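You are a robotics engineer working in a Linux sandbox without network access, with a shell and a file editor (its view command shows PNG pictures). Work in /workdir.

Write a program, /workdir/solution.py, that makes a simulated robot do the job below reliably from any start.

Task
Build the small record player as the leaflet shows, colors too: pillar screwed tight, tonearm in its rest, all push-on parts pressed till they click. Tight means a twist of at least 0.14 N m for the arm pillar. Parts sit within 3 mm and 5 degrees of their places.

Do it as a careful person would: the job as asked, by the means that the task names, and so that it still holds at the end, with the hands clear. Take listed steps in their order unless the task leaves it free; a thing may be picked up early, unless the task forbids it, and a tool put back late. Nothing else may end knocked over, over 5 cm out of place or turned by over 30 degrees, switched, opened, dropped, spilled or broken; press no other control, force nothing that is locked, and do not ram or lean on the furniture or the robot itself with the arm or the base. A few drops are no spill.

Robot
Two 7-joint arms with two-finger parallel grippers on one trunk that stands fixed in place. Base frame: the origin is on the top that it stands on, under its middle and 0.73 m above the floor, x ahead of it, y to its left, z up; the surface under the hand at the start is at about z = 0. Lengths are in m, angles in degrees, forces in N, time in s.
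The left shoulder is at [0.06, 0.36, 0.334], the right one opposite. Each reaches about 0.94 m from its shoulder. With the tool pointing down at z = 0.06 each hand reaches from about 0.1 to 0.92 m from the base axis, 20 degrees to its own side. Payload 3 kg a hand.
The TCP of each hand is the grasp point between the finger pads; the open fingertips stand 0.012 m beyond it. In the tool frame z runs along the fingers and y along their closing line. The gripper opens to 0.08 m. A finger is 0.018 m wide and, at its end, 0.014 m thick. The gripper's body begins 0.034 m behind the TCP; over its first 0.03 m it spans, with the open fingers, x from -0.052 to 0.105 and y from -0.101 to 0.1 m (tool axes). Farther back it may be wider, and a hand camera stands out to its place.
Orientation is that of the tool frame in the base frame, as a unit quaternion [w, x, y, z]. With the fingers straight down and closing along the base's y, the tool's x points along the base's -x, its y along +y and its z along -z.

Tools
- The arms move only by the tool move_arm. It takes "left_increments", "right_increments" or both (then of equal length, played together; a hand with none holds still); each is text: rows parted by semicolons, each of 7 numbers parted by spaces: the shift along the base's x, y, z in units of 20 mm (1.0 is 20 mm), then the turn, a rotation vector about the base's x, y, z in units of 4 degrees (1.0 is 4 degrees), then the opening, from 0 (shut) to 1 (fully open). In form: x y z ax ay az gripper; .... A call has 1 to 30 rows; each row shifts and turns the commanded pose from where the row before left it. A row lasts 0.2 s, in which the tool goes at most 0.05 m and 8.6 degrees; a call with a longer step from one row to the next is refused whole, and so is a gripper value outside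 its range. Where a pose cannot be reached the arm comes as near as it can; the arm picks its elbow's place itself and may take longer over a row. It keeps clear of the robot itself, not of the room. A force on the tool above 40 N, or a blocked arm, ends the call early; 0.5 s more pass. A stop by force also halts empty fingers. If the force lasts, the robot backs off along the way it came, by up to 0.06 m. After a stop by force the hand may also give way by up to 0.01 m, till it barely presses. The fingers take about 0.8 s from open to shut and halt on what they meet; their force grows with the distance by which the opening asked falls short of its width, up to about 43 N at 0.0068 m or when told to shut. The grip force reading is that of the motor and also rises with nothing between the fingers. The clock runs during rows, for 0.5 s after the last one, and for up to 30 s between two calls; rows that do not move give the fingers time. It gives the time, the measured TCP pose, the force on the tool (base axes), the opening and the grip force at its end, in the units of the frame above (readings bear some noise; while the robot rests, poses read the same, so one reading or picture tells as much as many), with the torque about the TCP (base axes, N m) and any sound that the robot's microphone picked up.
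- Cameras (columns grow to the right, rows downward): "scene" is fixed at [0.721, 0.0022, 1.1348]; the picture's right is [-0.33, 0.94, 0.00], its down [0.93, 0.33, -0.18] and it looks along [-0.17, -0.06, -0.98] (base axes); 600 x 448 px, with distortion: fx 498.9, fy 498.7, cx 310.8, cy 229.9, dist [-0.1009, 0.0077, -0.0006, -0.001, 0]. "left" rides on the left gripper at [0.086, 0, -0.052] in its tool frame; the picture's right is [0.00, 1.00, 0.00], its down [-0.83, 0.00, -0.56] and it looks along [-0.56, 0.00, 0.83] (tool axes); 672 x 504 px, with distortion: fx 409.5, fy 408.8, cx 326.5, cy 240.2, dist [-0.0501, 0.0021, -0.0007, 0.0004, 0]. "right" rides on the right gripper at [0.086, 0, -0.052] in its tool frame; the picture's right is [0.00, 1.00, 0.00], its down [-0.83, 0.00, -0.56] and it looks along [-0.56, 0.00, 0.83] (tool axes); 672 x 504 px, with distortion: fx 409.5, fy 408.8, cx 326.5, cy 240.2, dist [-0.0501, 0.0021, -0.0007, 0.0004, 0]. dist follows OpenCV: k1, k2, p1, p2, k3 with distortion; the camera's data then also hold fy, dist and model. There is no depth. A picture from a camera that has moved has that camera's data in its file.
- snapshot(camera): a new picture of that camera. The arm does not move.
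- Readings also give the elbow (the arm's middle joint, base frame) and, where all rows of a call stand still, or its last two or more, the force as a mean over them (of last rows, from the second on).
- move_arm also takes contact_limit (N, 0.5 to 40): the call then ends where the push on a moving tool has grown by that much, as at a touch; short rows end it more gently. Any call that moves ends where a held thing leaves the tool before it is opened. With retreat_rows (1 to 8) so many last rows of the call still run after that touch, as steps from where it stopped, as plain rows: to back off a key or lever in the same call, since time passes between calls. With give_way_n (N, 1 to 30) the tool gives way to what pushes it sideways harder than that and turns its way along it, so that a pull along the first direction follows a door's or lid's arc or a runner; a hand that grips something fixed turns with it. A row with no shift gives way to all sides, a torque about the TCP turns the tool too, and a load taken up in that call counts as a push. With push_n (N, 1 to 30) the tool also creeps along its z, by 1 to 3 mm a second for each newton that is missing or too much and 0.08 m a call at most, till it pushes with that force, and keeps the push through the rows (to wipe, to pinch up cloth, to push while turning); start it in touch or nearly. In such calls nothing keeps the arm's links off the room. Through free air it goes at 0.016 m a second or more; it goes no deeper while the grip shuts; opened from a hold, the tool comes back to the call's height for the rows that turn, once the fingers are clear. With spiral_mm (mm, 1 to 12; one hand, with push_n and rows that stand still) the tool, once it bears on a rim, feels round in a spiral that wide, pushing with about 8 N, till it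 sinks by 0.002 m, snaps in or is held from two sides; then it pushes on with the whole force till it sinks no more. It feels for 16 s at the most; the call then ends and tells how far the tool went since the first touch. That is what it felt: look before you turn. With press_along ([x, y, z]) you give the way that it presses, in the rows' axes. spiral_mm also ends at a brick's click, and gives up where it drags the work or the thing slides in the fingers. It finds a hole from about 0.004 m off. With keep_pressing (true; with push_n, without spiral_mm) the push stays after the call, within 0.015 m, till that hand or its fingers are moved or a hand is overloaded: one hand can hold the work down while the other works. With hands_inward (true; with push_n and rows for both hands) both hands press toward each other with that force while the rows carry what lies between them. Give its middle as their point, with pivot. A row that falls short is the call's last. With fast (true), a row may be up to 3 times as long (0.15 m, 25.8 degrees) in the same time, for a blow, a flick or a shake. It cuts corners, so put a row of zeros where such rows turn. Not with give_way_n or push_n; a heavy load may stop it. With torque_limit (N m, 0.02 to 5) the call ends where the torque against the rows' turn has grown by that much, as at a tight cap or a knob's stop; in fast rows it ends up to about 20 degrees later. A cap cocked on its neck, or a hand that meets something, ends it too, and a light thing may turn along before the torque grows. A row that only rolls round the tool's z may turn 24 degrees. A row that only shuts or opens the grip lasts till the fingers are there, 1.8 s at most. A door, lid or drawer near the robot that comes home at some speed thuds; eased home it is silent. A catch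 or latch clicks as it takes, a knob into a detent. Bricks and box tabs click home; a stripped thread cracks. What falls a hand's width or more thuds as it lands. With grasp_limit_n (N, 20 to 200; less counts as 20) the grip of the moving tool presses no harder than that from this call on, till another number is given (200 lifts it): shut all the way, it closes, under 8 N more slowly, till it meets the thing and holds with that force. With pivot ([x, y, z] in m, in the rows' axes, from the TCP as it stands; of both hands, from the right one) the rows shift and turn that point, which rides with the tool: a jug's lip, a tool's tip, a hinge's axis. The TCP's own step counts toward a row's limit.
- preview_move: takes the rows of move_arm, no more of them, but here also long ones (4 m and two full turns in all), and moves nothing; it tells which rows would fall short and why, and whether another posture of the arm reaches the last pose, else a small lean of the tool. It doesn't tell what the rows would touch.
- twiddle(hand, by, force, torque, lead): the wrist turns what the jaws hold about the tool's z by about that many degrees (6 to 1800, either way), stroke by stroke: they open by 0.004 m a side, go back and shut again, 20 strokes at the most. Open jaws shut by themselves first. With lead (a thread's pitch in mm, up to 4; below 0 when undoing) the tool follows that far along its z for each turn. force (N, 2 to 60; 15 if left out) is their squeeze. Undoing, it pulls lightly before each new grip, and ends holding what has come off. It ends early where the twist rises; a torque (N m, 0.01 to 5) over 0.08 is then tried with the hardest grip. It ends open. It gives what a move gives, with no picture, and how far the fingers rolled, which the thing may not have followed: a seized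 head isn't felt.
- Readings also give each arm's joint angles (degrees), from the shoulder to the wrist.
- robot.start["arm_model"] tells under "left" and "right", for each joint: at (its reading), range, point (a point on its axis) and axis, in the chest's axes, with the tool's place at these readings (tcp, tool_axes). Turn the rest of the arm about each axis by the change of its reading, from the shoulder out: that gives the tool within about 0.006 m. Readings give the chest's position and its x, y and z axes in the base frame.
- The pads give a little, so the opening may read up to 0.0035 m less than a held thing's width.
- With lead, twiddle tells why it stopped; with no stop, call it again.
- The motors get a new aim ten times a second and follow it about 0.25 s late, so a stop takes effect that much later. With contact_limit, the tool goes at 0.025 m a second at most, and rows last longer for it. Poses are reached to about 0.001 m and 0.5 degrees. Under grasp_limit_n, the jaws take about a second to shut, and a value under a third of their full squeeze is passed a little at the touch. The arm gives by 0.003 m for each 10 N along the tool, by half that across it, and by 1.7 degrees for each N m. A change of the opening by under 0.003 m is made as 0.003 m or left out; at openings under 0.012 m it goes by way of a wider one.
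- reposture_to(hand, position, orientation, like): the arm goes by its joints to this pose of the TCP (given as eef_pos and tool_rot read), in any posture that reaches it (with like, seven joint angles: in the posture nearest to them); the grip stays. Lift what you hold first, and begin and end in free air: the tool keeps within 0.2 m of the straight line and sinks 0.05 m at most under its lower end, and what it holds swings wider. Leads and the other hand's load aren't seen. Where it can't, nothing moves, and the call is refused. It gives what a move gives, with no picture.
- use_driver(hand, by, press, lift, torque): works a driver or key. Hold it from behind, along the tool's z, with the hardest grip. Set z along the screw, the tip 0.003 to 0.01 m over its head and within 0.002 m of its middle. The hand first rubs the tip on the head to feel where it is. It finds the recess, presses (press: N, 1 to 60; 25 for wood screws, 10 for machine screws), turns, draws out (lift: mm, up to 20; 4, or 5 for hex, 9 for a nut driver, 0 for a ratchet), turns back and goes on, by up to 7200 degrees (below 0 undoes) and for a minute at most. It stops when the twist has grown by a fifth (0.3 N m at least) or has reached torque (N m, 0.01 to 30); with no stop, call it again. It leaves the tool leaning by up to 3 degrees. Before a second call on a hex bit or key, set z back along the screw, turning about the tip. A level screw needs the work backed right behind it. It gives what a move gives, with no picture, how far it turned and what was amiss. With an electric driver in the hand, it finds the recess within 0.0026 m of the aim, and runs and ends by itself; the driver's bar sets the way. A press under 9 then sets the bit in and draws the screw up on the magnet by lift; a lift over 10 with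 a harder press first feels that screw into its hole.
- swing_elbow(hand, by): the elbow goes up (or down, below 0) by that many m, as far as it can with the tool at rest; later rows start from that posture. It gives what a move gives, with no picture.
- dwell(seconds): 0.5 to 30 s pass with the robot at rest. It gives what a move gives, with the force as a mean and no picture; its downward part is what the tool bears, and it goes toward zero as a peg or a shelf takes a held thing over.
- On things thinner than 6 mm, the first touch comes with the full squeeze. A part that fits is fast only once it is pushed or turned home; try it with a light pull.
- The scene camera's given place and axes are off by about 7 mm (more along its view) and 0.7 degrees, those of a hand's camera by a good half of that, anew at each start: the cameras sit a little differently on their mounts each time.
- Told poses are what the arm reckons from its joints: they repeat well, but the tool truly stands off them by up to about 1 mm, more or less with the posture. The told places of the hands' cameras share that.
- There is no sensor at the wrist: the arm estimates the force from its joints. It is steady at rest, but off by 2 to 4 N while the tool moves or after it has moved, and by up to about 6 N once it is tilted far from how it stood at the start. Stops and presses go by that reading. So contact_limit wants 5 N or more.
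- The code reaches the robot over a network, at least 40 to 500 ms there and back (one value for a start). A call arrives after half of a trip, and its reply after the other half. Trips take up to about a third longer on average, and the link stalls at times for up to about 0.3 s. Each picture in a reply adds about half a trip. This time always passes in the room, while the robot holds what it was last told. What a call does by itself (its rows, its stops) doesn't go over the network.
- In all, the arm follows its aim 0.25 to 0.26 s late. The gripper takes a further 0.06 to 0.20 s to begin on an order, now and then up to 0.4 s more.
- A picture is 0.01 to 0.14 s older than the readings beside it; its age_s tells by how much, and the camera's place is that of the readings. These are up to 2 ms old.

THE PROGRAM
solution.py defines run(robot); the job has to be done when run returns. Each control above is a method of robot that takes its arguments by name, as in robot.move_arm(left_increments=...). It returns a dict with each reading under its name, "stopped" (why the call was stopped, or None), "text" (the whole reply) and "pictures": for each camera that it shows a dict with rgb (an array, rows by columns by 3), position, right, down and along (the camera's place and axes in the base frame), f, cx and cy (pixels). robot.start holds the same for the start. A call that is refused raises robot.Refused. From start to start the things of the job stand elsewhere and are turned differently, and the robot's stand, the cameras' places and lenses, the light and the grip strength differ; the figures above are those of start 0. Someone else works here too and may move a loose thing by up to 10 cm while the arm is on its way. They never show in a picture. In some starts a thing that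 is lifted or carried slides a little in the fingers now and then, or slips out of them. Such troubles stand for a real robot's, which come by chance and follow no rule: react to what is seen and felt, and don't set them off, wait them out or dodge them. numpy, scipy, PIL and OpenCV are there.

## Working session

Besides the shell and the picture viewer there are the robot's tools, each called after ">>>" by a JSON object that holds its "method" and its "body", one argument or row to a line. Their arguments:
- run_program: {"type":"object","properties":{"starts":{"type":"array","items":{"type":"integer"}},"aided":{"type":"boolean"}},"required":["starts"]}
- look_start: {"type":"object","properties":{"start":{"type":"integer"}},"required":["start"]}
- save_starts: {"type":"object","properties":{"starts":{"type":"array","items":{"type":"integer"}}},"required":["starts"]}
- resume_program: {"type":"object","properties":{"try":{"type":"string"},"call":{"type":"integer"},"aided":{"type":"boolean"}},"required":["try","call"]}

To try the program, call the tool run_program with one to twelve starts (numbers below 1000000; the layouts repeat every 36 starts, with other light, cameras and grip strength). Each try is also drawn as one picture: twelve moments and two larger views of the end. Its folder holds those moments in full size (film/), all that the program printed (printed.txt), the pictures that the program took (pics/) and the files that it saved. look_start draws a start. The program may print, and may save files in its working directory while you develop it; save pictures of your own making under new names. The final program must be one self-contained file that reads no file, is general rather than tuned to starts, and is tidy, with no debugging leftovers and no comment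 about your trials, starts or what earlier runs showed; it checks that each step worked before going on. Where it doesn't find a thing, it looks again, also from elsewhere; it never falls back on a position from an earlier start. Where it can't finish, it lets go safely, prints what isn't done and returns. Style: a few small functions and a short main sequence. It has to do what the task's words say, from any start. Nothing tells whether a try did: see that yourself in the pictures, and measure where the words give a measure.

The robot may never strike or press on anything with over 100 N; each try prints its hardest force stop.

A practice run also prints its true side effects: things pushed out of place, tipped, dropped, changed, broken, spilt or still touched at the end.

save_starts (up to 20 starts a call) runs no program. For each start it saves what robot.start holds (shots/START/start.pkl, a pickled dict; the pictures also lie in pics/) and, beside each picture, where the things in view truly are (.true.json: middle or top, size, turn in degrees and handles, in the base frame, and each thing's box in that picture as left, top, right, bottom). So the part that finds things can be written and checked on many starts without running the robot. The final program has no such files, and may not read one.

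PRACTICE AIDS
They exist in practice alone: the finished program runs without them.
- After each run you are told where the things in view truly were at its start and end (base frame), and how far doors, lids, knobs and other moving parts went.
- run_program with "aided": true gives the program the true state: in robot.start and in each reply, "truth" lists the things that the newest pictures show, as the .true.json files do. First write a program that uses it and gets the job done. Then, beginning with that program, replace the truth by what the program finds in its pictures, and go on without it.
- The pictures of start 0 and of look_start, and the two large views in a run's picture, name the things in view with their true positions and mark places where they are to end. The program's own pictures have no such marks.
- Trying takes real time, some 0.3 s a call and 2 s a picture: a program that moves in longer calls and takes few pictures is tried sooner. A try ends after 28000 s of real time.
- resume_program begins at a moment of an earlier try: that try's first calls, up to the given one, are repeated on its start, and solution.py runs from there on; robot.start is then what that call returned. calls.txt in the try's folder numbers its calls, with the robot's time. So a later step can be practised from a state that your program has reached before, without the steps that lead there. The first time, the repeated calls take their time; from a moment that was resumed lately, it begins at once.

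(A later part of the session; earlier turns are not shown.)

```bash
cd /workdir && cat src/i_skills*
```

```text
# ---------------------------------------------------------------- handling a part

def look_around(bench, part, arm):
    """Close pictures of the part from all sides, with the other arm's help if this one does not get there."""
    place, views = np.r_[apply(part.pose, part.shape.middle)[:2], apply(part.pose, part.shape.corners)[:, 2].max() + 45], []
    for arm in (arm, bench.other(arm)):
        views += bench.use(arm).tour(place, bench.terrain()) if len(views) < 3 else []
    return views


def locate(bench, part, setbacks):
    """Takes the part's pose from close pictures, and searches them all over if it is not where it was."""
    views = look_around(bench, part, bench.arms[int(part.centre[1] < 0)])
    part.fit, part.pose = examine(part, part.centre, views, bench.things(part), bench.floor(part), part.pose)
    if part.fit < max(0.68, (0.72 if part.shape.solids[0][0] == "black" else 0.9) - 0.03 * setbacks):
        part.pose = None
        bench.search([part], views, 0.95, {})
        raise Trouble("the %s is not where it was" % part.name)


def seen_in_hand(part, held, view):
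    """The part's pose in the tool's frame, as the hand's camera shows it."""
    pose = refine(part.shape, view.tool @ held, [view], (), (3, 0.1, 3, 0.1, 8, 2), (12, 8, 5, 3, 2, 1.5), axes=view.tool[:3, :3])
    pose = inv(view.tool) @ pose
    return pose @ spin(z=-turn_of(inv(held) @ pose)[2] * part.round)


def slide(part, held, view):
    """By how many mm the part has moved across the line of sight from that pose in the hand."""
    before, now = (apply(pose, part.shape.corners) - MOUNT[:3, 3] for pose in (held, seen_in_hand(part, held, view)))
    return (norm(unit(now) - unit(before), axis=1) * norm(before, axis=1)).mean()


def pick(bench, part, plan):
    """Grips the part, and returns its pose in the tool's frame."""
    arm, tool = bench.use(plan.arm), part.pose @ plan.grasp.tool
    before = tool @ shift(z=-min(20, 60 * abs(tool[2, 1])))
    arm.grip = plan.opening
    arm.travel(before, bench.terrain(), 35)
    view, things = arm.look(), bench.things(part)
    if view.shows(apply(part.pose, part.shape.corners), things).mean() > 0.5 and merit(part, part.pose, [view], things) < 0.3:
        raise Trouble("the %s has moved" % part.name)
    arm.move(shift(z=8) @ before, before, tool, wait=1, pace=4, contact_limit=9)
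    if arm.off(tool) > 4:
        raise Trouble("the hand met something on its way to the %s" % part.name)
    arm.move(grip=0, wait=1)
    if abs(arm.opening + 1 - plan.grasp.width) > 3:
        raise Trouble("the fingers did not get the %s" % part.name)
    miss = inv(arm.tool) @ tool
    return shift(y=-miss[1, 3]) @ miss @ inv(plan.grasp.tool)


def hover(bench, arm, tool):
    """Carries what the hand holds to a little above the goal and all that is under it."""
    terrain, load = bench.terrain(), apply(tool, arm.load)
    arm.travel(tool, terrain, max(0, (terrain.levels[cells(load)][:, 2] - load[:, 2]).max()) + 12)


def gap(arm, tool):
    return arm.tool[2, 3] - tool[2, 3]


def lower(arm, tool, feel=np.inf):
    """Comes straight down on the goal until it is there or touches; feels for the way in if it touches so far too early."""
    arm.move(shift(z=gap(arm, tool)) @ tool, wait=1)
    arm.move(tool, pace=2.5, wait=1, contact_limit=7)
    if gap(arm, tool) > feel:
        arm.move(wait=10, push_n=10, spiral_mm=4, press_along=[0, 0, -1])


def press(arm, tool, needs_click, forces):
    """Presses with one force after the other, until the tool is down or the part has clicked."""
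    for force in forces:
        if not arm.clicks and gap(arm, tool) > (-2 if needs_click else 2):
            arm.move(shift(z=-gap(arm, tool) - force / 3 - 2) @ arm.tool, pace=0.8, contact_limit=force)


def screw_tight(arm):
    for _ in range(4):
        arm.read(arm.robot.twiddle(hand=arm.name, by=1800, force=15, torque=0.22, lead=2.5))
        if "rose to the torque" in arm.reply["text"]:
            return True
    return False


def insert(arm, part, tool):
    """Feels the held part into its seat, and presses or screws it home."""
    screwed = part.name == "arm pillar"
    lower(arm, tool, 11 if screwed else 3.5)
    if not screwed and gap(arm, tool) < 8:
        press(arm, tool, part.pressed, [16])
    if gap(arm, tool) > (11.5 if screwed else 4) and not arm.clicks:
        raise Trouble("the %s did not go onto its seat" % part.name)
    part.clicked = screwed and screw_tight(arm)


def withdraw(arm):
    arm.move(shift(z=35) @ arm.tool, pace=10)


def release(arm, terrain, width):
    """Opens wide, so that nothing can hang on a finger, and rises."""
    arm.move(grip=opening_for(terrain, arm.tool, width, 31), wait=1)
    arm.load = arm.load[:0]
    withdraw(arm)


def deliver(bench, part, plan, held):
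    """Takes the held part to the goal of the plan; returns its pose there."""
    arm, goal = plan.arm, plan.goal
    seen = seen_in_hand(part, held, arm.look())
    hover(bench, arm, goal @ inv(held))
    view = arm.look()
    if arm.opening < plan.grasp.width - 6 or min(slide(part, pose, view) for pose in (seen, held)) > (2.5 if plan.host else 6):
        raise Trouble("the %s slid in the fingers" % part.name)
    if plan.host:
        place = inv(bench.poses[plan.host]) @ goal
        bench.refit(plan.host, [view], [(part.shape, view.tool @ held)])
        goal = bench.poses[plan.host] @ place
    if plan.host is PLINTH:
        insert(arm, part, goal @ inv(held))
    else:
        lower(arm, goal @ inv(held), 3.5 if plan.host else np.inf)
    return goal


def carry(bench, part, plan):
    """Moves the part as planned; puts it back if that goes wrong while it is still in the hand."""
    arm, held, pose = plan.arm, pick(bench, part, plan), part.pose
    arm.load, arm.clicks, part.pose, part.clicked = apply(held, part.shape.corners), 0, None, False
    try:
        part.pose = deliver(bench, part, plan, held)
    except Trouble:
        arm.move(wait=3)
        if arm.opening > max(2, plan.grasp.width - 8):
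            hover(bench, arm, pose @ inv(held))
            lower(arm, pose @ inv(held))
            release(arm, bench.terrain(), plan.grasp.width)
            part.pose = pose
        raise
    release(arm, bench.terrain(part), plan.grasp.width)
    part.clicked |= arm.clicks > 0


def seat_error(bench, part, arm):
    """The part's pose from its seat, as close pictures show it."""
    views = look_around(bench, part, arm)
    bench.refit(PLINTH, views, [(part.shape, part.pose)], part)
    things, seat = bench.things(part), bench.poses[PLINTH] @ part.seat
    poses = [refine(part.shape, shift(z=rise) @ seat, views, things, (0.5, 0.5, 2, 1, 1, 3)) for rise in range(0, 16, 3)]
    part.fit, part.pose = max(((merit(part, pose, views, things), pose) for pose in poses), key=first)
    if part.fit < 0.55:
        raise Trouble("the %s is not on its seat" % part.name)
    return inv(seat) @ part.pose


def urge(bench, part, plan):
    """Screws the pillar on further, or presses on the top of any other part with the fingertips."""
    arm, seat, screwed = plan.arm, bench.poses[PLINTH] @ part.seat, part.name == "arm pillar"
    height = plan.grasp.tool[2, 3] if screwed else max(part.top, part.waist[2]) + 12
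    tool = shift(*part.pose[:3, 3] + UP * height) @ frame(turn=turn_of(plan.goal @ plan.grasp.tool))
    arm.grip, arm.clicks = plan.grasp.width + 9 if screwed else 9 if part.name == "arm rest" else 2.5 * part.bores[1], 0
    bench.use(arm).travel(tool, bench.terrain(), 20)
    lower(arm, tool)
    if screwed:
        part.clicked = screw_tight(arm)
    else:
        press(arm, shift(z=seat[2, 3] - part.pose[2, 3]) @ tool, part.pressed, [16, 26, 35])
        part.clicked |= arm.clicks > 0
    withdraw(arm)


def settle(bench, part, plan):
    """Makes sure that the part is home."""
    for urged in range(3):
        error = seat_error(bench, part, plan.arm)
        home = norm(error[:3, 3]) < 2.3 and norm(turn_of(error)[:2 if part.round else 3]) < 4
        if home and (part.clicked or urged == 2 or not part.pressed):
            part.built, part.pose = True, bench.poses[PLINTH] @ part.seat
            return
        if urged < 2:
            urge(bench, part, plan)
    raise Trouble("the %s does not go home" % part.name)


def make_room(bench, part):
    """Moves a loose part that lies next to this one."""
    others = [other for other in KIT if other is not part and other.pose is not None and not other.built]
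    for distance, other in sorted(((norm(other.centre - part.centre) - other.shape.reach, other) for other in others), key=first):
        if distance < 90 and plan_for(bench, other, seating=False):
            locate(bench, other, 0)
            plan = plan_for(bench, other, 1, seating=False)
            return carry(bench, other, plan) if plan else None
    raise Trouble("there is no way to take the %s" % part.name)


def advance(bench, part, setbacks):
    """Takes the next step towards building the part in."""
    locate(bench, part, setbacks)
    plan = plan_for(bench, part, min(setbacks, 2.5))
    if plan is None:
        return make_room(bench, part)
    if not (part.clicked and plan.host is PLINTH and norm((part.pose - plan.goal)[:3, 3]) < 10):
        carry(bench, part, plan)
    if plan.host is PLINTH:
        settle(bench, part, plan)


def let_go(bench):
    """Sets down what a hand still holds, and lifts the hands off the table."""
    for arm in bench.arms:
        if len(arm.load) and arm.opening > 2:
            lower(arm, shift(z=-apply(arm.tool, arm.load)[:, 2].min()) @ arm.tool)
        if arm.grip == 0:
            release(arm, bench.terrain(), arm.opening)
        elif arm.tool[2, 3] < 100:
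            withdraw(arm)


def build(bench, part):
    """Builds one part in, with a new look over the table when it is lost or things keep going wrong."""
    setbacks, unchecked, places = 0, 0, []
    for _ in range(20):
        try:
            if part.pose is None or unchecked > 2:
                unchecked, part.sought, places = 0, part.sought + places[-1:], []
                bench.survey()
            if part.pose is None:
                raise Trouble("the %s is not to be seen" % part.name)
            places.append(part.centre)
            advance(bench, part, setbacks)
        except Trouble as trouble:
            print("Trying again:", trouble)
            setbacks, unchecked = setbacks + 1, unchecked + 1
            let_go(bench)
        if part.built:
            return
    raise Trouble("the %s could not be built in" % part.name)


def run(robot):
    bench = Bench(robot)
    try:
        bench.first_survey()
        for part in KIT:
            build(bench, part)
        for arm in bench.arms:
            bench.park(arm)
    except (Trouble, robot.Refused) as trouble:
        let_go(bench)
        print("Stopped:", trouble)
        print("Not done:", ", ".join(part.name for part in KIT if not part.built) or "moving the hands aside")
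```

```bash
cd /workdir && cat src/a_* src/b_* src/c_*
```

```text
"""Builds the small record player of the leaflet.  Lengths are in mm, angles in degrees, poses are 4 x 4 frames."""
import collections
import itertools
import re

import cv2
import numpy as np
from numpy.linalg import inv, norm
from scipy.spatial import ConvexHull
from scipy.spatial.transform import Rotation

cv2.setNumThreads(1)
RANDOM = np.random.default_rng(0)
UP = np.array([0.0, 0.0, 1.0])


# ---------------------------------------------------------------- frames and shapes

def frame(place=(0, 0, 0), turn=(0, 0, 0)):
    result = np.eye(4)
    result[:3, :3] = cv2.Rodrigues(np.radians(np.array(turn, float)))[0]
    result[:3, 3] = place
    return result


def shift(x=0, y=0, z=0):
    return frame((x, y, z))


def spin(x=0, y=0, z=0):
    return frame(turn=(x, y, z))


def turn_of(pose):
    return np.degrees(cv2.Rodrigues(pose[:3, :3])[0].ravel())


def tilt_of(pose):
    return np.degrees(np.arccos(np.clip(pose[2, 2], -1, 1)))


def apply(pose, points):
    return np.asarray(points, float) @ pose[:3, :3].T + pose[:3, 3]


def unit(vectors):
    return vectors / (norm(vectors, axis=-1, keepdims=True) + 1e-12)


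def nudged(pose, step, about):
    """The pose shifted by step[:3] and turned by step[3:] about a point, in base axes."""
    return frame(about + step[:3], step[3:]) @ shift(*-about) @ pose


def lathe(colour, *rings, at=np.eye(4)):
    """A convex round solid from (radius, height) pairs."""
    sides = 4 * int(np.clip(max(r for r, _ in rings) * 0.7, 5, 24))
    angles = np.arange(sides) * 2 * np.pi / sides
    return colour, apply(at, [(r * np.cos(a), r * np.sin(a), z) for r, z in rings for a in angles])


def rod(colour, radius, low, high, at=np.eye(4)):
    return lathe(colour, (radius, low), (radius, high), at=at)


def spot(colour, radius, height, at=np.eye(4)):
    """A disc drawn on a face: the mouth of a hole, or an inlay."""
    return rod(colour, radius, height - 0.05, height + 0.05, at)


def box(colour, xs, ys, zs, at=np.eye(4)):
    return colour, apply(at, list(itertools.product(xs, ys, zs)))


def thinned(points, cell):
    """Indices of about one point in each cube of that size."""
    return np.unique(np.floor(points / cell) * cell, axis=0, return_index=True)[1]


class Shape:
    """A union of coloured convex solids, with samples of its edges and of its skin.

    A solid without a colour ("") is judged by its edges alone, and one with None only hides what is behind it."""

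    def __init__(self, *solids, spacing=2.5):
        self.solids, self.planes, edges, skin, colours = solids, [], [], np.zeros((0, 2, 3)), np.array([], str)
        for colour, corners in solids:
            hull = ConvexHull(corners)
            normals, triangles = hull.equations[:, :3], corners[hull.simplices]
            self.planes.append(np.unique(hull.equations.round(5), axis=0))
            for face, k in np.argwhere(hull.neighbors > np.arange(len(normals))[:, None]):
                one, two = normals[face], normals[hull.neighbors[face, k]]
                a, b = np.delete(triangles[face], k, axis=0)
                if colour is not None and one @ two < 0.99999 and norm(b - a) > 0.3:
                    count = max(1, round(norm(b - a) / spacing))
                    edges += [(a + (b - a) * (i + 0.5) / count, (b - a) / count, one, two) for i in range(count)]
            areas = norm(np.cross(*(triangles[:, 1:] - triangles[:, :1]).transpose(1, 0, 2)), axis=1)
            faces = RANDOM.choice(len(areas), int(hull.area / spacing ** 2) + 1, p=areas / areas.sum())
            spots = np.einsum("nk,nkd->nd", RANDOM.dirichlet((1, 1, 1), len(faces)), triangles[faces])
            bare = (skin[:, 0] @ self.planes[-1][:, :3].T + self.planes[-1][:, 3]).max(1) > 0.3
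            skin = np.vstack([skin[bare], np.stack([spots, normals[faces]], 1)])
            colours = np.r_[colours[bare], [colour or ""] * len(faces)]
        order = RANDOM.permutation(len(skin))
        self.edges, self.skin, self.colours = np.array(edges), skin[order], colours[order]
        self.points = np.vstack([self.edges[:, 0], self.skin[:, 0]])
        self.corners = self.edges[thinned(self.edges[:, 0], spacing * 1.5), 0]
        self.middle = (self.points.min(0) + self.points.max(0)) / 2
        self.reach = norm(self.points - self.middle, axis=1).max()
        self.centres = np.array([corners.mean(0) for _, corners in solids])
        self.radii = np.array([norm(corners - corners.mean(0), axis=1).max() for _, corners in solids])

    def entry(self, starts, rays):
        """How far along its ray each start enters the shape, in lengths of that ray; infinite where it misses."""
        first = np.full(len(starts), np.inf)
        to_centres = self.centres[:, None] - starts
        passing = (to_centres ** 2).sum(2) - (to_centres * unit(rays)).sum(2) ** 2 < self.radii[:, None] ** 2
        for planes, near in zip(self.planes, passing):
            if near.any():
                rate = rays[near] @ planes[:, :3].T + 1e-9
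                crossing = -(starts[near] @ planes[:, :3].T + planes[:, 3] + 0.1) / rate
                enter, leave = np.where(rate < 0, crossing, 0).max(1), np.where(rate > 0, crossing, np.inf).min(1)
                first[near] = np.minimum(first[near], np.where(enter < leave, enter, np.inf))
        return first


# ---------------------------------------------------------------- the kit and the gripper

def pin(radius, low, high, at=np.eye(4)):
    return lathe("steel", (radius, low), (radius, high - 1), (radius - 0.8, high), at=at)


def tine(side):
    return "black", np.array([(x, side * y, z) for x in (-4.8, 4.8) for y, z in ((4.6, 46), (9.5, 46), (9.5, 56), (7.6, 56), (4.6, 52))])


class Part:
    """A part of the kit.  Its frame has z along its axis, up when built in, and its origin at its foot.

    The first solid is the one to search for.  The waist (width, from, to) is where the fingers hold it to build it in,
    and the girths are where they may take it from the side."""

    def __init__(self, name, seat, waist, *solids, bores=(0, 0), lies=(0, 90, 180), pressed=False, girths=None):
        self.name, self.seat, self.bores, self.lies, self.pressed = name, seat, bores, lies, pressed
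        self.waist, self.girths = waist, girths or [waist]
        self.top = max(float(corners[:, 2].max()) for _, corners in solids if norm(corners[:, :2].mean(0)) < 1)
        mouths = [spot("", radius, height) for radius, height in zip(bores, (0, self.top)) if radius]
        self.shape = Shape(*solids, *mouths, spacing=np.clip(max(np.ptp(c, axis=0).max() for _, c in solids) / 16, 1.5, 4))
        self.round = all(norm(corners[:, :2].mean(0)) < 1 for _, corners in solids)
        self.pose, self.fit, self.clicked, self.built, self.sought = None, 0, False, False, []

    @property
    def centre(self):
        return apply(self.pose, self.shape.centres[0])


SPINDLE, MOTOR, IDLER, STUD = shift(0, -72), shift(-54, -100.6), shift(-61.55, -72.1), shift(-55, 56)
SOCKET, WELL, SPEED, VOLUME = shift(20, 56), shift(-40, 125), shift(55, 97), shift(55, 143)
PLINTH = Shape(box("teal", (-100, 100), (-170, 170), (-12, 0)), box(None, (-99, 99), (-169, 169), (-36, -12)),
               spot("", 5.25, 0, SOCKET), spot("", 18.5, 0, WELL), pin(3.9, 0, 62, SPINDLE), pin(2.45, 0, 14, MOTOR),
               pin(2.95, 0, 16, IDLER), pin(3.95, 0, 12, STUD), pin(2.95, 0, 13, SPEED), pin(2.95, 0, 13, VOLUME), spacing=3)
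BOARD = Shape(box("board", (-170, 199), (-400, 400), (-45, -36)), spacing=10)
JIG = Shape(box("wood", (-20, 20), (-20, 20), (-14, 0)), spot("", 5.7, 0))
LEAFLET = Shape(box("white", (-4, 0), (-210.5, 210.5), (0, 298), shift(z=5) @ spin(y=-29.2)), spacing=10)

KIT = [
    Part("bearing bush", SPINDLE, (22, 0, 22), rod("white", 11, 0, 22), bores=(4.1, 4.1), lies=(0, 90)),
    Part("motor pulley", MOTOR, (14, 0, 18), rod("brass", 7, 0, 18), bores=(3, 0), pressed=True),
    Part("idler wheel", IDLER, (42, 1, 8.5), rod("red", 21.1, 1, 8.3), rod("steel", 15.8, 0, 9), bores=(3.1, 3.1), lies=(0,)),
    Part("idler cap", IDLER @ shift(z=9), (16, 0, 10), rod("yellow", 8, 0, 10), bores=(3.3, 0), pressed=True),
    Part("platter", SPINDLE @ shift(z=4), (38.5, 23, 43), rod("black", 85, 21, 22.5), rod("", 87.6, 0, 21.5),
         lathe("", (18.6, 22), (18.6, 42.5), (17.2, 44.2)), spot("steel", 17, 44.2), bores=(0, 4.1), lies=(0,)),
    Part("record weight", SPINDLE @ shift(z=48), (46, 0, 18), rod("brass", 23, 0, 18), bores=(4.1, 4.1), lies=(0, 90)),
    Part("arm rest", SOCKET @ shift(z=-12), (19, 38, 56), rod("black", 7.9, 12, 46), lathe("black", (4, 0), (4.9, 1), (4.9, 12)),
         tine(1), tine(-1), lies=(0, 90), pressed=True, girths=[(16, 14, 45), (9.8, 1, 12)]),
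    Part("arm pillar", STUD, (26, 0, 30), rod("black", 12.9, 0, 30), pin(2.45, 30, 55.3), bores=(4.6, 0), lies=(0, 90),
         pressed=True, girths=[(26, 0, 30), (4.9, 31, 55)]),
    Part("tonearm", STUD @ shift(z=30), (20, 0, 16), box("red", (102, 128), (-7.5, 7.5), (0, 13)), rod("steel", 10, 0, 16),
         rod("steel", 3.9, 9, 102, shift(z=8) @ spin(y=90)), box("steel", (-42.5, -7), (-6, 6), (0, 6)), pin(2.9, 6, 21, shift(-32)),
         bores=(2.7, 2.7), lies=(0,)),
    Part("counterweight", STUD @ shift(-32, 0, 36), (18.5, 0, 13), rod("steel", 9.2, 0, 13), bores=(3.3, 3.3), lies=(0, 90)),
    Part("pivot cap", STUD @ shift(z=46), (16, 0, 13), rod("blue", 7.9, 0, 13), bores=(3, 0), pressed=True),
    Part("speaker", WELL @ shift(z=-14), (50, 14, 26), rod("chrome", 25, 14, 25.5), rod("chrome", 17.8, 0, 14), spot("black", 22.9, 25.5),
         lies=(0, 62, 90, 180), girths=[(50, 14, 26), (35.6, 0, 14)]),
    Part("orange knob", VOLUME, (24, 0, 20), rod("orange", 11.7, 0, 20), bores=(3.3, 0), pressed=True),
    Part("white knob", SPEED, (24, 0, 20), rod("white", 11.7, 0, 20), bores=(3.3, 0), pressed=True),
    Part("grille", WELL, (58, 0, 18), rod("cream", 29, 0, 18), spot("", 22.85, 18), spot("", 3.15, 18), spot("", 25.5, 0), pressed=True),
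]

MOUNT = frame((86.4, 0, -52)) @ spin(y=-34.2) @ spin(z=90)
FINGER = Shape(box("", (-9.4, 9.4), (0, 14), (-6, 9.5)), box("", (-7, 7), (0, 14), (9.5, 12)),
               ("", np.array([(x, y, z) for x in (-10, 10) for y, z in ((8, -6), (14, -6), (18, -34), (27, -34))], float)), spacing=3)
HAND = Shape(("", np.array([(x * wide, y, z) for x in (-1, 1) for y in (-102, 102) for wide, z in ((21, -34), (28, -100))], float)),
             box("", (-53, -20), (-19, 19), (-90, -47)), box("", (20, 85), (-14, 14), (-90, -60)),
             box("", (-15, 15), (-15, 15), (-32, -2), MOUNT), rod("", 48, -170, -103), box("", (-25, 25), (0, 95), (-150, -108)))


def fingers(tool, opening):
    return [(FINGER, tool @ spin(z=side) @ shift(y=opening / 2)) for side in (0, 180)]


# ---------------------------------------------------------------- pictures

# Each material from shade to glare, as log(red / green), log(blue / green) and log brightness against the board,
# and how much it spreads about that line.
PALETTE = {
    "board": (0.025, [(0.18, -0.27, -2.4), (0.18, -0.22, -1), (0.16, -0.18, 0), (0.13, -0.15, 0.3)]),
    "wood": (0.04, [(0.25, -0.5, -1.5), (0.22, -0.41, 0.1), (0.1, -0.3, 0.4), (0.06, -0.22, 0.48)]),
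    "mat": (0.035, [(-0.3, -0.16, -1.6), (-0.31, -0.11, -0.1), (-0.19, -0.08, 0.15)]),
    "teal": (0.04, [(-0.38, -0.12, -1.6), (-0.38, -0.04, 0.2), (-0.2, 0, 0.55), (-0.08, 0, 0.6)]),
    "black": (0.045, [(0.07, -0.12, -2.6), (0.08, -0.05, -1.2), (0.01, 0, -0.9), (0, 0, -0.4)]),
    "white": (0.035, [(0.06, -0.12, -0.7), (0.03, -0.07, 0), (0, 0, 0.7)]),
    "cream": (0.033, [(0.06, -0.18, -0.8), (0.025, -0.13, -0.1), (0, -0.11, 0.5), (0, -0.03, 0.62)]),
    "steel": (0.04, [(0.08, -0.12, -1.6), (0.01, -0.02, -0.7), (0, 0, 0.7)]),
    "chrome": (0.04, [(0.01, -0.02, -0.3), (0, 0, 0.7)]),
    "yellow": (0.08, [(0.25, -1.25, -1.8), (0.12, -1.1, -0.1), (0.02, -0.75, 0.33), (-0.01, -0.2, 0.52)]),
    "brass": (0.08, [(0.38, -1.0, -1.8), (0.22, -0.75, -0.3), (0.15, -0.62, 0.2), (0, -0.3, 0.45), (0, 0, 0.6)]),
    "orange": (0.09, [(0.68, -1.0, -2), (0.63, -0.85, -0.1), (0.35, -0.45, 0.25)]),
    "red": (0.11, [(1.15, -0.15, -2.2), (0.9, -0.15, -0.6), (0.6, -0.1, 0), (0.3, -0.03, 0.35)]),
    "blue": (0.08, [(-0.12, 0.28, -2), (-0.36, 0.48, -0.25), (-0.12, 0.27, 0.3)]),
}
NAMES, GROUNDS = list(PALETTE), 4
TONES = np.arange(-0.7, 1.5, 0.02), np.arange(-1.6, 0.7, 0.02), np.arange(-3, 1, 0.2)


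def palette_table():
    """For each tone, how well it stands for each material rather than for any other."""
    likeness = []
    for spread, line in PALETTE.values():
        stops = np.vstack([np.linspace(a, b, 8) for a, b in zip(line, line[1:])])
        bells = [np.exp(-0.5 * ((tones - stops[:, k, None]) / width) ** 2) for k, (tones, width) in enumerate(zip(TONES, (spread, spread, 0.2)))]
        likeness.append(np.max([np.einsum("i,j,k", *bell).astype(np.float32) for bell in zip(*bells)], 0) * 0.04 / spread)
    likeness = np.stack(likeness, -1)
    return likeness / (likeness[..., :GROUNDS].sum(-1) + likeness[..., GROUNDS:].max(-1) + 0.003)[..., None]


MATERIALS = palette_table()


def sample(image, pixels):
    flat = pixels.reshape(-1, 2).astype(np.float32)
    rows = np.vstack([flat, np.zeros((1000 - len(flat) % 1000, 2), np.float32)]).reshape(-1, 1000, 2)
    values = cv2.remap(image, rows, None, cv2.INTER_LINEAR)
    return values.reshape(-1, *image.shape[2:])[:len(flat)].reshape(pixels.shape[:-1] + image.shape[2:])


class View:
    """One picture of a hand's camera, with its edge and colour maps."""

    def __init__(self, picture, lens, opening):
        self.lens, self.opening, self.picture = lens, opening, picture
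        self.told = np.eye(4)
        self.told[:3, :3] = Rotation.from_matrix(np.transpose([picture[k] for k in ("right", "down", "along")])).as_matrix()
        self.told[:3, 3] = np.array(picture["position"]) * 1000
        self.tool = self.told @ inv(MOUNT)
        self.size = np.array(picture["rgb"].shape[1::-1])
        rgb = cv2.GaussianBlur(picture["rgb"].astype(np.float32), (0, 0), 0.8)
        self.tones = np.log(rgb + 4) @ np.float32([[1, 0, 1 / 3], [-1, -1, 1 / 3], [0, 1, 1 / 3]])
        root = np.log(rgb + 40)
        mixed = root - 0.6 * root.mean(2, keepdims=True)
        across, down = (cv2.Scharr(mixed, -1, *order) / 32 for order in ((1, 0), (0, 1)))
        self.edges = np.dstack([(across ** 2 + down ** 2).sum(2), (across ** 2 - down ** 2).sum(2),
                                2 * (across * down).sum(2)])
        self.grain = 3 * float(np.median(self.edges[..., 0])) + 0.006 ** 2
        self.fingers = [(shape, pose, self.frame_of(apply(pose, shape.corners))) for shape, pose in fingers(self.tool, opening)]

    def frame_of(self, points):
        pixels = self.project(points)
        return pixels.min(0) - 25, pixels.max(0) + 25

    @property
    def camera(self):
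        return self.told @ self.lens.error

    def project(self, points):
        """Pixels of points; those out of the picture get a place far outside it."""
        local = apply(inv(self.camera), points)
        x, y = (np.clip(local[..., k] / np.maximum(local[..., 2], 1), -1.5, 1.5) for k in (0, 1))
        k1, k2, p1, p2, k3 = self.picture["dist"]
        r2 = x * x + y * y
        scale = 1 + r2 * (k1 + r2 * (k2 + r2 * k3))
        return np.stack([self.picture["cx"] + self.picture["f"] * (x * scale + 2 * p1 * x * y + p2 * (r2 + 2 * x * x)),
                         self.picture["cy"] + self.picture["fy"] * (y * scale + 2 * p2 * x * y + p1 * (r2 + 2 * y * y))], -1)

    def drift(self, point, steps):
        """How far in the picture these steps move what is near the point."""
        return (self.project(point + steps) - self.project(point))[:, None]

    def materials(self, tones, which):
        index = [np.clip(np.rint((tones[..., k] - self.lens.cast[k] - axis[0]) / (axis[1] - axis[0])).astype(int), 0, len(axis) - 1)
                 for k, axis in enumerate(TONES)]
        return MATERIALS[(*index, which)]

    def along(self, edges, normal):
        """How purely (-1 to 1) and how strongly samples of the edge map run square to these normals."""
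        nx, ny = normal[..., 0], normal[..., 1]
        aligned = edges[..., 1] * (nx * nx - ny * ny) + edges[..., 2] * 2 * nx * ny
        return aligned / (edges[..., 0] + self.grain), np.sqrt(np.maximum(aligned, 0))

    def tones_at(self, points):
        return sample(self.tones, self.project(points))

    def shows(self, points, things):
        """Which points are in the picture, and not behind a finger or one of the (shape, pose) things."""
        pixels = self.project(points)
        seen = ((pixels > 4) & (pixels < self.size - 5)).all(-1)
        near = [(shape, pose) for shape, pose, (low, high) in self.fingers if ((pixels > low) & (pixels < high)).all(-1).any()]
        for shape, pose in [*things, *near]:
            local = apply(inv(pose), np.vstack([points[seen], self.camera[:3, 3]]))
            seen[seen] = shape.entry(local[:-1], local[-1] - local[:-1]) > 1
        return seen


class Outline:
    """The edges of a shape that a view shows."""

    def __init__(self, shape, pose, view, things):
        point, along, one, two = shape.edges.transpose(1, 0, 2)
        sight = unit(apply(inv(pose), view.camera[:3, 3]) - point)
        first, second = (sight * one).sum(1), (sight * two).sum(1)
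        drawn = np.where((one * two).sum(1) < 0.8, np.maximum(first, second) > 0, first * second < 0)
        points, along = apply(pose, point[drawn]), along[drawn] @ pose[:3, :3].T
        seen = view.shows(points, [(shape, pose), *things])
        self.view, self.points = view, points[seen]
        self.pixels, ahead = view.project(np.stack([self.points, self.points + along[seen]]))
        self.tangent = ahead - self.pixels
        self.weight = np.minimum(norm(self.tangent, axis=1), 8) * np.where((first * second < 0)[drawn][seen], 1, 0.6)
        self.normal = unit(self.tangent[:, ::-1] * (1, -1))

    def slopes(self, about, axes=np.eye(3)):
        """Pixels moved across each edge for a mm of shift or a degree of turn of the shape about a point."""
        gain = ((self.view.project(self.points[:, None] + np.eye(3) * 0.1) - self.pixels[:, None]) * self.normal[:, None]).sum(2) * 10
        return np.hstack([gain @ axes, np.radians(np.cross(self.points - about, gain)) @ axes])

    def misses(self, window):
        """How far the nearest clear edge of the picture lies from each sample, and how much that counts."""
        offsets = np.arange(-int(2.5 * window) - 1, int(2.5 * window) + 1.1, 0.5)
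        line = self.pixels[:, None] + offsets[:, None] * self.normal[:, None]
        edges = sum(sample(self.view.edges, line + k * self.tangent[:, None]) for k in (-0.33, 0, 0.33)) / 3
        match, strength = self.view.along(edges, self.normal[:, None])
        before, peak, after = strength[:, :-2], strength[:, 1:-1], strength[:, 2:]
        merit = (peak >= before) * (peak > after) * np.maximum(match[:, 1:-1], 0) * peak ** 0.3
        rows, best = np.arange(len(peak)), (merit * np.exp(-0.5 * (offsets[1:-1] / window) ** 2)).argmax(1)
        a, b, c = before[rows, best], peak[rows, best], after[rows, best]
        miss = offsets[best + 1] + np.clip(0.25 * (a - c) / (a - 2 * b + c - 1e-9), -0.3, 0.3)
        clear = (merit[rows, best] > 0) * match[rows, best + 1] ** 2
        return miss, self.weight / 8 * clear / (1 + (miss / window) ** 2) ** 2


class Lens:
    """What is learned about one hand's camera: the error of its mounting and its colour cast."""

    def __init__(self):
        self.error, self.cast = np.eye(4), np.array([0, 0, 4.95])


def refine(shape, pose, views, things, loose, windows=(3, 2, 1.5, 1.2), lenses=(), axes=np.eye(3)):
    """The pose that lays the shape's edges on those of the pictures; loose is how far it may be off, per axis.

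    Each picture's told place may be a little off, and so may the mountings of the given lenses."""
    loose = np.r_[loose, [0.35] * 3 * len(views), [3, 3, 5, 0.5, 0.5, 0.5] * len(lenses)]
    total, first_lens = np.zeros(len(loose)), 6 + 3 * len(views)
    for window in windows:
        system, pull, about = np.diag(loose ** -2), -total / loose ** 2, apply(pose, shape.middle)
        for k, view in enumerate(views):
            own = slice(6 + 3 * k, 9 + 3 * k)
            outline = Outline(shape, shift(*axes @ total[own]) @ pose, view, things)
            (miss, weight), slopes = outline.misses(window), np.zeros((len(outline.points), len(loose)))
            slopes[:, :6] = outline.slopes(about, axes)
            slopes[:, own] = slopes[:, :3]
            if lenses:
                start = first_lens + 6 * lenses.index(view.lens)
                slopes[:, start:start + 6] = -outline.slopes(view.camera[:3, 3], view.camera[:3, :3])
            system, pull = system + 4 * slopes.T @ (slopes * weight[:, None]), pull + 4 * slopes.T @ (weight * miss)
        step = np.linalg.solve(system, pull)
        pose, total = nudged(pose, np.r_[axes @ step[:3], axes @ step[3:6]], about), total + step
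        for lens, change in zip(lenses, step[first_lens:].reshape(-1, 2, 3)):
            lens.error = lens.error @ frame(*change)
    return pose
```

```bash
cd /workdir && cat src/d_* src/e_*
```

```text
# ---------------------------------------------------------------- what the hands must keep off

CELL = 2
GRID = np.dstack(np.meshgrid(np.arange(0, 900, CELL), np.arange(-800, 800, CELL), indexing="ij")).astype(float)
MARGINS = np.array([0, 2, 4, 8, 14, 24])


def cells(points):
    index = np.rint((points[..., :2] - GRID[0, 0]) / CELL).astype(int)
    return tuple(np.clip(index[..., k], 0, GRID.shape[k] - 1) for k in (0, 1))


def disc(radius):
    return cv2.getStructuringElement(cv2.MORPH_ELLIPSE, (2 * radius + 1,) * 2)


def relief(things):
    """The height map of (shape, pose) things that stand on the table."""
    heights = np.zeros(GRID.shape[:2], np.float32)
    for shape, pose in things:
        window = tuple(slice(index.min(), index.max() + 1) for index in cells(apply(pose, shape.points)))
        starts = apply(inv(pose), np.insert(GRID[window].reshape(-1, 2), 2, 1000, axis=1))
        tops = 1000 - shape.entry(starts, np.broadcast_to(-pose[2, :3], starts.shape))
        heights[window] = np.maximum(heights[window], tops.reshape(heights[window].shape))
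    return heights


class Terrain:
    """A height map, widened by each of the margins."""

    BODY = HAND.points[thinned(HAND.points, np.where(HAND.points[:, 2:] > -36, 4, 9))]
    TIP = FINGER.points[thinned(FINGER.points, 3)]

    def __init__(self, heights):
        self.levels = np.dstack([cv2.dilate(heights, disc(margin // CELL)) for margin in MARGINS])

    def room(self, points, rise=1.0):
        """The widest margin that is free beside all the points, and rise times as far under them; -2 if none is."""
        free = (points[..., 2:] - self.levels[cells(points)] > 1.3 + rise * MARGINS).all(-2)
        return np.r_[-2, MARGINS][free.sum(-1)]

    def finger_room(self, tool, opening, rise=0.0):
        return self.room(apply(tool, np.vstack([(self.TIP + (0, opening / 2, 0)) * (1, side, 1) for side in (1, -1)])), rise)

    def hand_room(self, tool, opening, rise=0.0):
        tips = self.finger_room(tool, opening, rise)
        return tips if tips < 0 else min(tips, self.room(apply(tool, self.BODY)) - 2)


# ---------------------------------------------------------------- arms

DOWN = spin(y=180)
HOIST = np.array([0, -25, 0, 0, 0, 0, 0])
BALL = unit(np.array([way for way in itertools.product((-1, 0, 1), (-1, 0, 1), (-1, 0)) if any(way)], float))


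class Trouble(Exception):
    """A step did not work out."""


def aim(place, yaw=0, tilt=0):
    return shift(*place) @ spin(z=yaw) @ DOWN @ spin(y=tilt)


class Arm:
    """One arm: its kinematics, its moves and its camera."""

    def __init__(self, robot, name):
        self.robot, self.name, self.lens = robot, name, Lens()
        self.side = 1 if name == "left" else -1
        model = robot.start["arm_model"][name]
        chest = np.array(robot.start["chest position"]) * 1000
        self.zero, self.limits = np.array(model["at"]), np.array(model["range"])
        self.axes, self.anchors = unit(np.array(model["axis"])), np.array(model["point"]) * 1000 + chest
        self.home = shift(*(np.array(model["tcp"]) * 1000 + chest))
        self.home[:3, :3] = Rotation.from_matrix(np.transpose(model["tool_axes"])).as_matrix()
        self.twists = np.zeros((7, 4, 4))
        self.twists[:, :3, :3], self.twists[:, :3, 3] = np.cross(np.eye(3), self.axes[:, None]), np.cross(self.anchors, self.axes)
        self.clicks = 0
        self.read(robot.start)
        self.grip, self.load = self.opening, np.zeros((0, 3))

    def read(self, reply):
        self.reply = reply
        self.tool = shift(*np.array(reply[self.name + "_eef_pos"]) * 1000)
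        self.tool[:3, :3] = Rotation.from_quat(reply[self.name + "_tool_rot"], scalar_first=True).as_matrix()
        self.joints = np.array(reply[self.name + "_joint angles"])
        self.opening = reply[self.name + "_gripper_width"] * 1000
        self.force = np.array(reply[self.name + "_wrist_force"])
        self.clicks += bool(re.search("heard:.*(snap|click)", reply["text"]))
        return reply["stopped"]

    @property
    def span(self):
        return self.opening if len(self.load) else self.grip

    def chain(self, joints):
        """The tool's pose, and the axis and a point of each joint, at these joint angles."""
        angles = np.radians(joints - self.zero)[:, None, None]
        steps = np.eye(4) + np.sin(angles) * self.twists + (1 - np.cos(angles)) * (self.twists @ self.twists)
        links = np.array(list(itertools.accumulate(steps, np.matmul)))[:, :3]
        turned = links[..., :3] @ np.dstack([self.axes, self.anchors])
        return np.vstack([links[-1] @ self.home, (0, 0, 0, 1)]), turned[..., 0], turned[..., 1] + links[..., 3]

    def posture(self, pose, liked):
        """Joint angles near the liked ones that reach the pose well inside their ranges, or None."""
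        joints, keep, middle = liked, np.array([1, 0.1, 4, 0.1, 1, 0.5, 0.01]) * 1e-4, self.limits[6].mean()
        for _ in range(20):
            tool, axes, anchors = self.chain(joints)
            error = np.r_[(pose - tool)[:3, 3] / 6, turn_of(pose @ inv(tool))]
            slopes = np.hstack([np.radians(np.cross(axes, tool[:3, 3] - anchors)) / 6, axes])
            step = np.linalg.solve(slopes @ slopes.T + np.diag(2 * keep + 1e-4 * norm(error)), slopes @ error + keep * (liked - joints))
            joints = joints + step * 40 / max(40, norm(step))
            if norm(step) < 1.5 and norm(error) < 0.5:
                joints[6] = (joints[6] - middle + 180) % 360 - 180 + middle
                return joints if self.slack(joints) > 0 else None

    def slack(self, joints):
        """How many degrees the joints have to spare."""
        return min((joints - self.limits[:, 0] - (10, 10, 10, 34, 10, 8, 10)).min(), (self.limits[:, 1] - joints - (10, 10, 10, 3, 10, 10, 10)).min())

    def column(self, pose, joints):
        """The (pose, joint angles) that the tool passes as it rises from the pose, for as long as the elbow can stay up."""
        twist = 0 if joints is None else max(35, abs(joints[2]) + 10)
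        while joints is not None and pose[2, 3] < 500 and abs(joints[2]) < twist:
            yield pose, joints
            pose, last = shift(z=20) @ pose, joints
            joints = self.posture(pose, last)
            joints = None if joints is None or np.abs(joints - last).max() > 25 else joints

    def heading(self, place):
        return np.degrees(np.arctan2(*(place[:2] - self.anchors[0, :2])[::-1]))

    def reaching(self, pose, terrain, rise=0, spare=0):
        """Joint angles, with the elbow up, in which the tool is at the pose and can rise from it; or None."""
        heading = self.heading(pose[:3, 3]) * self.axes[0, 2]
        for wrist in (0, 110, -110):
            joints = self.posture(pose, np.array([heading, 20, 0, 110, wrist, 45, self.limits[6].mean() - wrist]))
            way = list(itertools.islice(self.column(pose, joints), int(np.ceil(rise / 20)) + 1))
            if len(way) >= rise / 20 + 1 and min(self.slack(passed) for _, passed in way) > spare and self.link_room(joints, terrain) >= 8 + spare:
                return joints

    def link_room(self, joints, terrain):
        tool, axes, (_, shoulder, _, elbow, _, wrist, _) = self.chain(joints)
        limbs = np.vstack([np.linspace(shoulder, elbow, 6)[2:], np.linspace(elbow, wrist, 8)[:-1]])
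        side_bar = np.linspace(wrist, elbow, 8)[1:4] - 80 * self.side * axes[5]
        knuckles = np.vstack([np.linspace(wrist - 75 * axes[5], wrist + 75 * axes[5], 4), side_bar, apply(tool, (0, 0, -207))])
        return terrain.room(np.vstack([*(limbs[:, None] + 70 * BALL), *(knuckles[:, None] + 52 * BALL)]))

    def rows(self, poses, wait, pace):
        """The rows of move_arm that lead through these poses and then stand still for a while."""
        rows, last = [], self.tool
        for pose in poses:
            step = np.r_[(pose - last)[:3, 3] / 20, turn_of(pose @ inv(last)) / 4]
            count = int(max(1, np.ceil(norm(step[:3]) * 20 / pace), np.ceil(norm(step[3:]) / 2)))
            rows, last = rows + [step / count] * count, pose
        return [" ".join("%.4f" % v for v in (*row, np.clip(self.grip / 80, 0, 1))) for row in rows + [np.zeros(6)] * wait]

    def move(self, *poses, grip=None, wait=0, pace=40, **options):
        """Goes through the poses, at most so many mm a row; returns why it was stopped, if it was."""
        self.grip = self.grip if grip is None else grip
        rows = self.rows(poses, wait, pace)
        for start in range(0, len(rows), 30):
            if self.read(self.robot.move_arm(**{self.name + "_increments": ";".join(rows[start:start + 30])}, **options)):
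                return self.reply["stopped"]

    def off(self, pose):
        return norm((self.tool - pose)[:3, 3]) + norm(turn_of(self.tool @ inv(pose)))

    def legs(self, start, end):
        """Splits a swing into legs so straight that the robot takes each as it is, rather than a way of its own."""
        places = np.array([self.chain(joints)[0][:3, 3] for joints in np.linspace(start, end, 9)])
        if norm(places - np.linspace(*places[::8], 9), axis=1).max() < 90 and places[:, 2].min() > places[::8, 2].min() - 25:
            return [(start, end)]
        return self.legs(start, (start + end) / 2) + self.legs((start + end) / 2, end)

    def swing(self, start, end, pose):
        try:
            return self.read(self.robot.reposture_to(hand=self.name, position=list(pose[:3, 3] / 1000), like=list(end), orientation=list(
                Rotation.from_matrix(pose[:3, :3]).as_quat(scalar_first=True))))
        except self.robot.Refused:
            return self.move(*(self.chain(joints)[0] for joints in np.linspace(start, end, 16)[1:-1]), pose)

    def swing_is_free(self, start, end, terrain, margin):
        for joints in np.linspace(start, end, int(np.abs(end - start)[:6].max() / 2 + abs(end - start)[6] / 10) + 2):
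            tool = self.chain(joints)[0]
            if min(terrain.hand_room(tool, self.span, 1), terrain.room(apply(tool, self.load)), self.link_room(joints, terrain)) < margin:
                return False
        return True

    def travel(self, goal, terrain, above=0):
        """Rises, swings over by the joints, if need be hoisted at the shoulder or by way of a raised posture, and comes down over the goal.

        It stops so far above the goal, or higher if the hand might touch something there."""
        above = next(up for up in itertools.count(above, 10) if terrain.hand_room(shift(z=up) @ goal, self.span) >= 0)
        starts = list(self.column(self.tool, self.joints))
        ends = [end for end in self.column(goal, self.reaching(goal, terrain, above)) if end[0][2, 3] >= goal[2, 3] + above - 0.01]
        for detour, margin, height in itertools.product(range(4), (12, 6), range(0, 480, 20)) if ends else ():
            (lift, start), (over, end) = (min(column, key=lambda pair: abs(pair[0][2, 3] - height)) for column in (starts, ends))
            raised = np.array([self.heading((lift + over)[:3, 3] / 2) * self.axes[0, 2], 10, 0, 95, 0, 75, end[6]])
            swings = list(itertools.pairwise([start, *([], [raised], [start + HOIST, raised], [start + HOIST, end + HOIST])[detour], end]))
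            if height > min(starts[0][0][2, 3], ends[0][0][2, 3]) - 20 and all(
                    self.swing_is_free(*swing, terrain, margin) for swing in swings[detour > 1:]):
                break
        else:
            raise Trouble("there is no free way for the %s arm" % self.name)
        if lift is not starts[0][0] or abs(self.span - self.opening) > 4:
            self.check(self.move(lift, pace=20), lift)
        for before, after in (leg for swing in swings for leg in self.legs(*swing)):
            pose = over if after is end else self.chain(after)[0]
            self.check(self.swing(before, after, pose), pose)
        if self.off(shift(z=above) @ goal) > 3:
            self.check(self.move(shift(z=above) @ goal, pace=20, wait=1), shift(z=above) @ goal)

    def check(self, stopped, pose):
        if stopped or self.off(pose) > 12:
            raise Trouble("the %s arm did not get where it was sent: %s" % (self.name, stopped))

    def look(self):
        return View(self.robot.snapshot(camera=self.name)["pictures"][self.name], self.lens, self.opening)

    def tour(self, place, terrain, tilts=(0, 0, 0, 0)):
        """Pictures from four sides, with the tool as near to the place and as upright as it can be."""
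        views, heading = [], self.heading(place)
        turns = (90, 0, -90, -180) if self.joints[6] * self.side < self.limits[6].mean() * self.side else (-180, -90, 0, 90)
        self.grip = 80
        for turn, tilt in zip(turns, tilts):
            for up, lean in sorted(itertools.product(range(0, 161, 20), range(-36, 37, 12)), key=lambda way: way[0] + 2 * abs(way[1])):
                pose = shift(*place) @ spin(z=heading) @ spin(y=lean) @ aim(UP * (up + 2 * tilt), self.side * turn, tilt)
                if terrain.hand_room(pose, 80, 1) >= 12 and self.reaching(pose, terrain, 20, 2) is not None:
                    self.travel(pose, terrain)
                    views.append(self.look())
                    break
        return views
```

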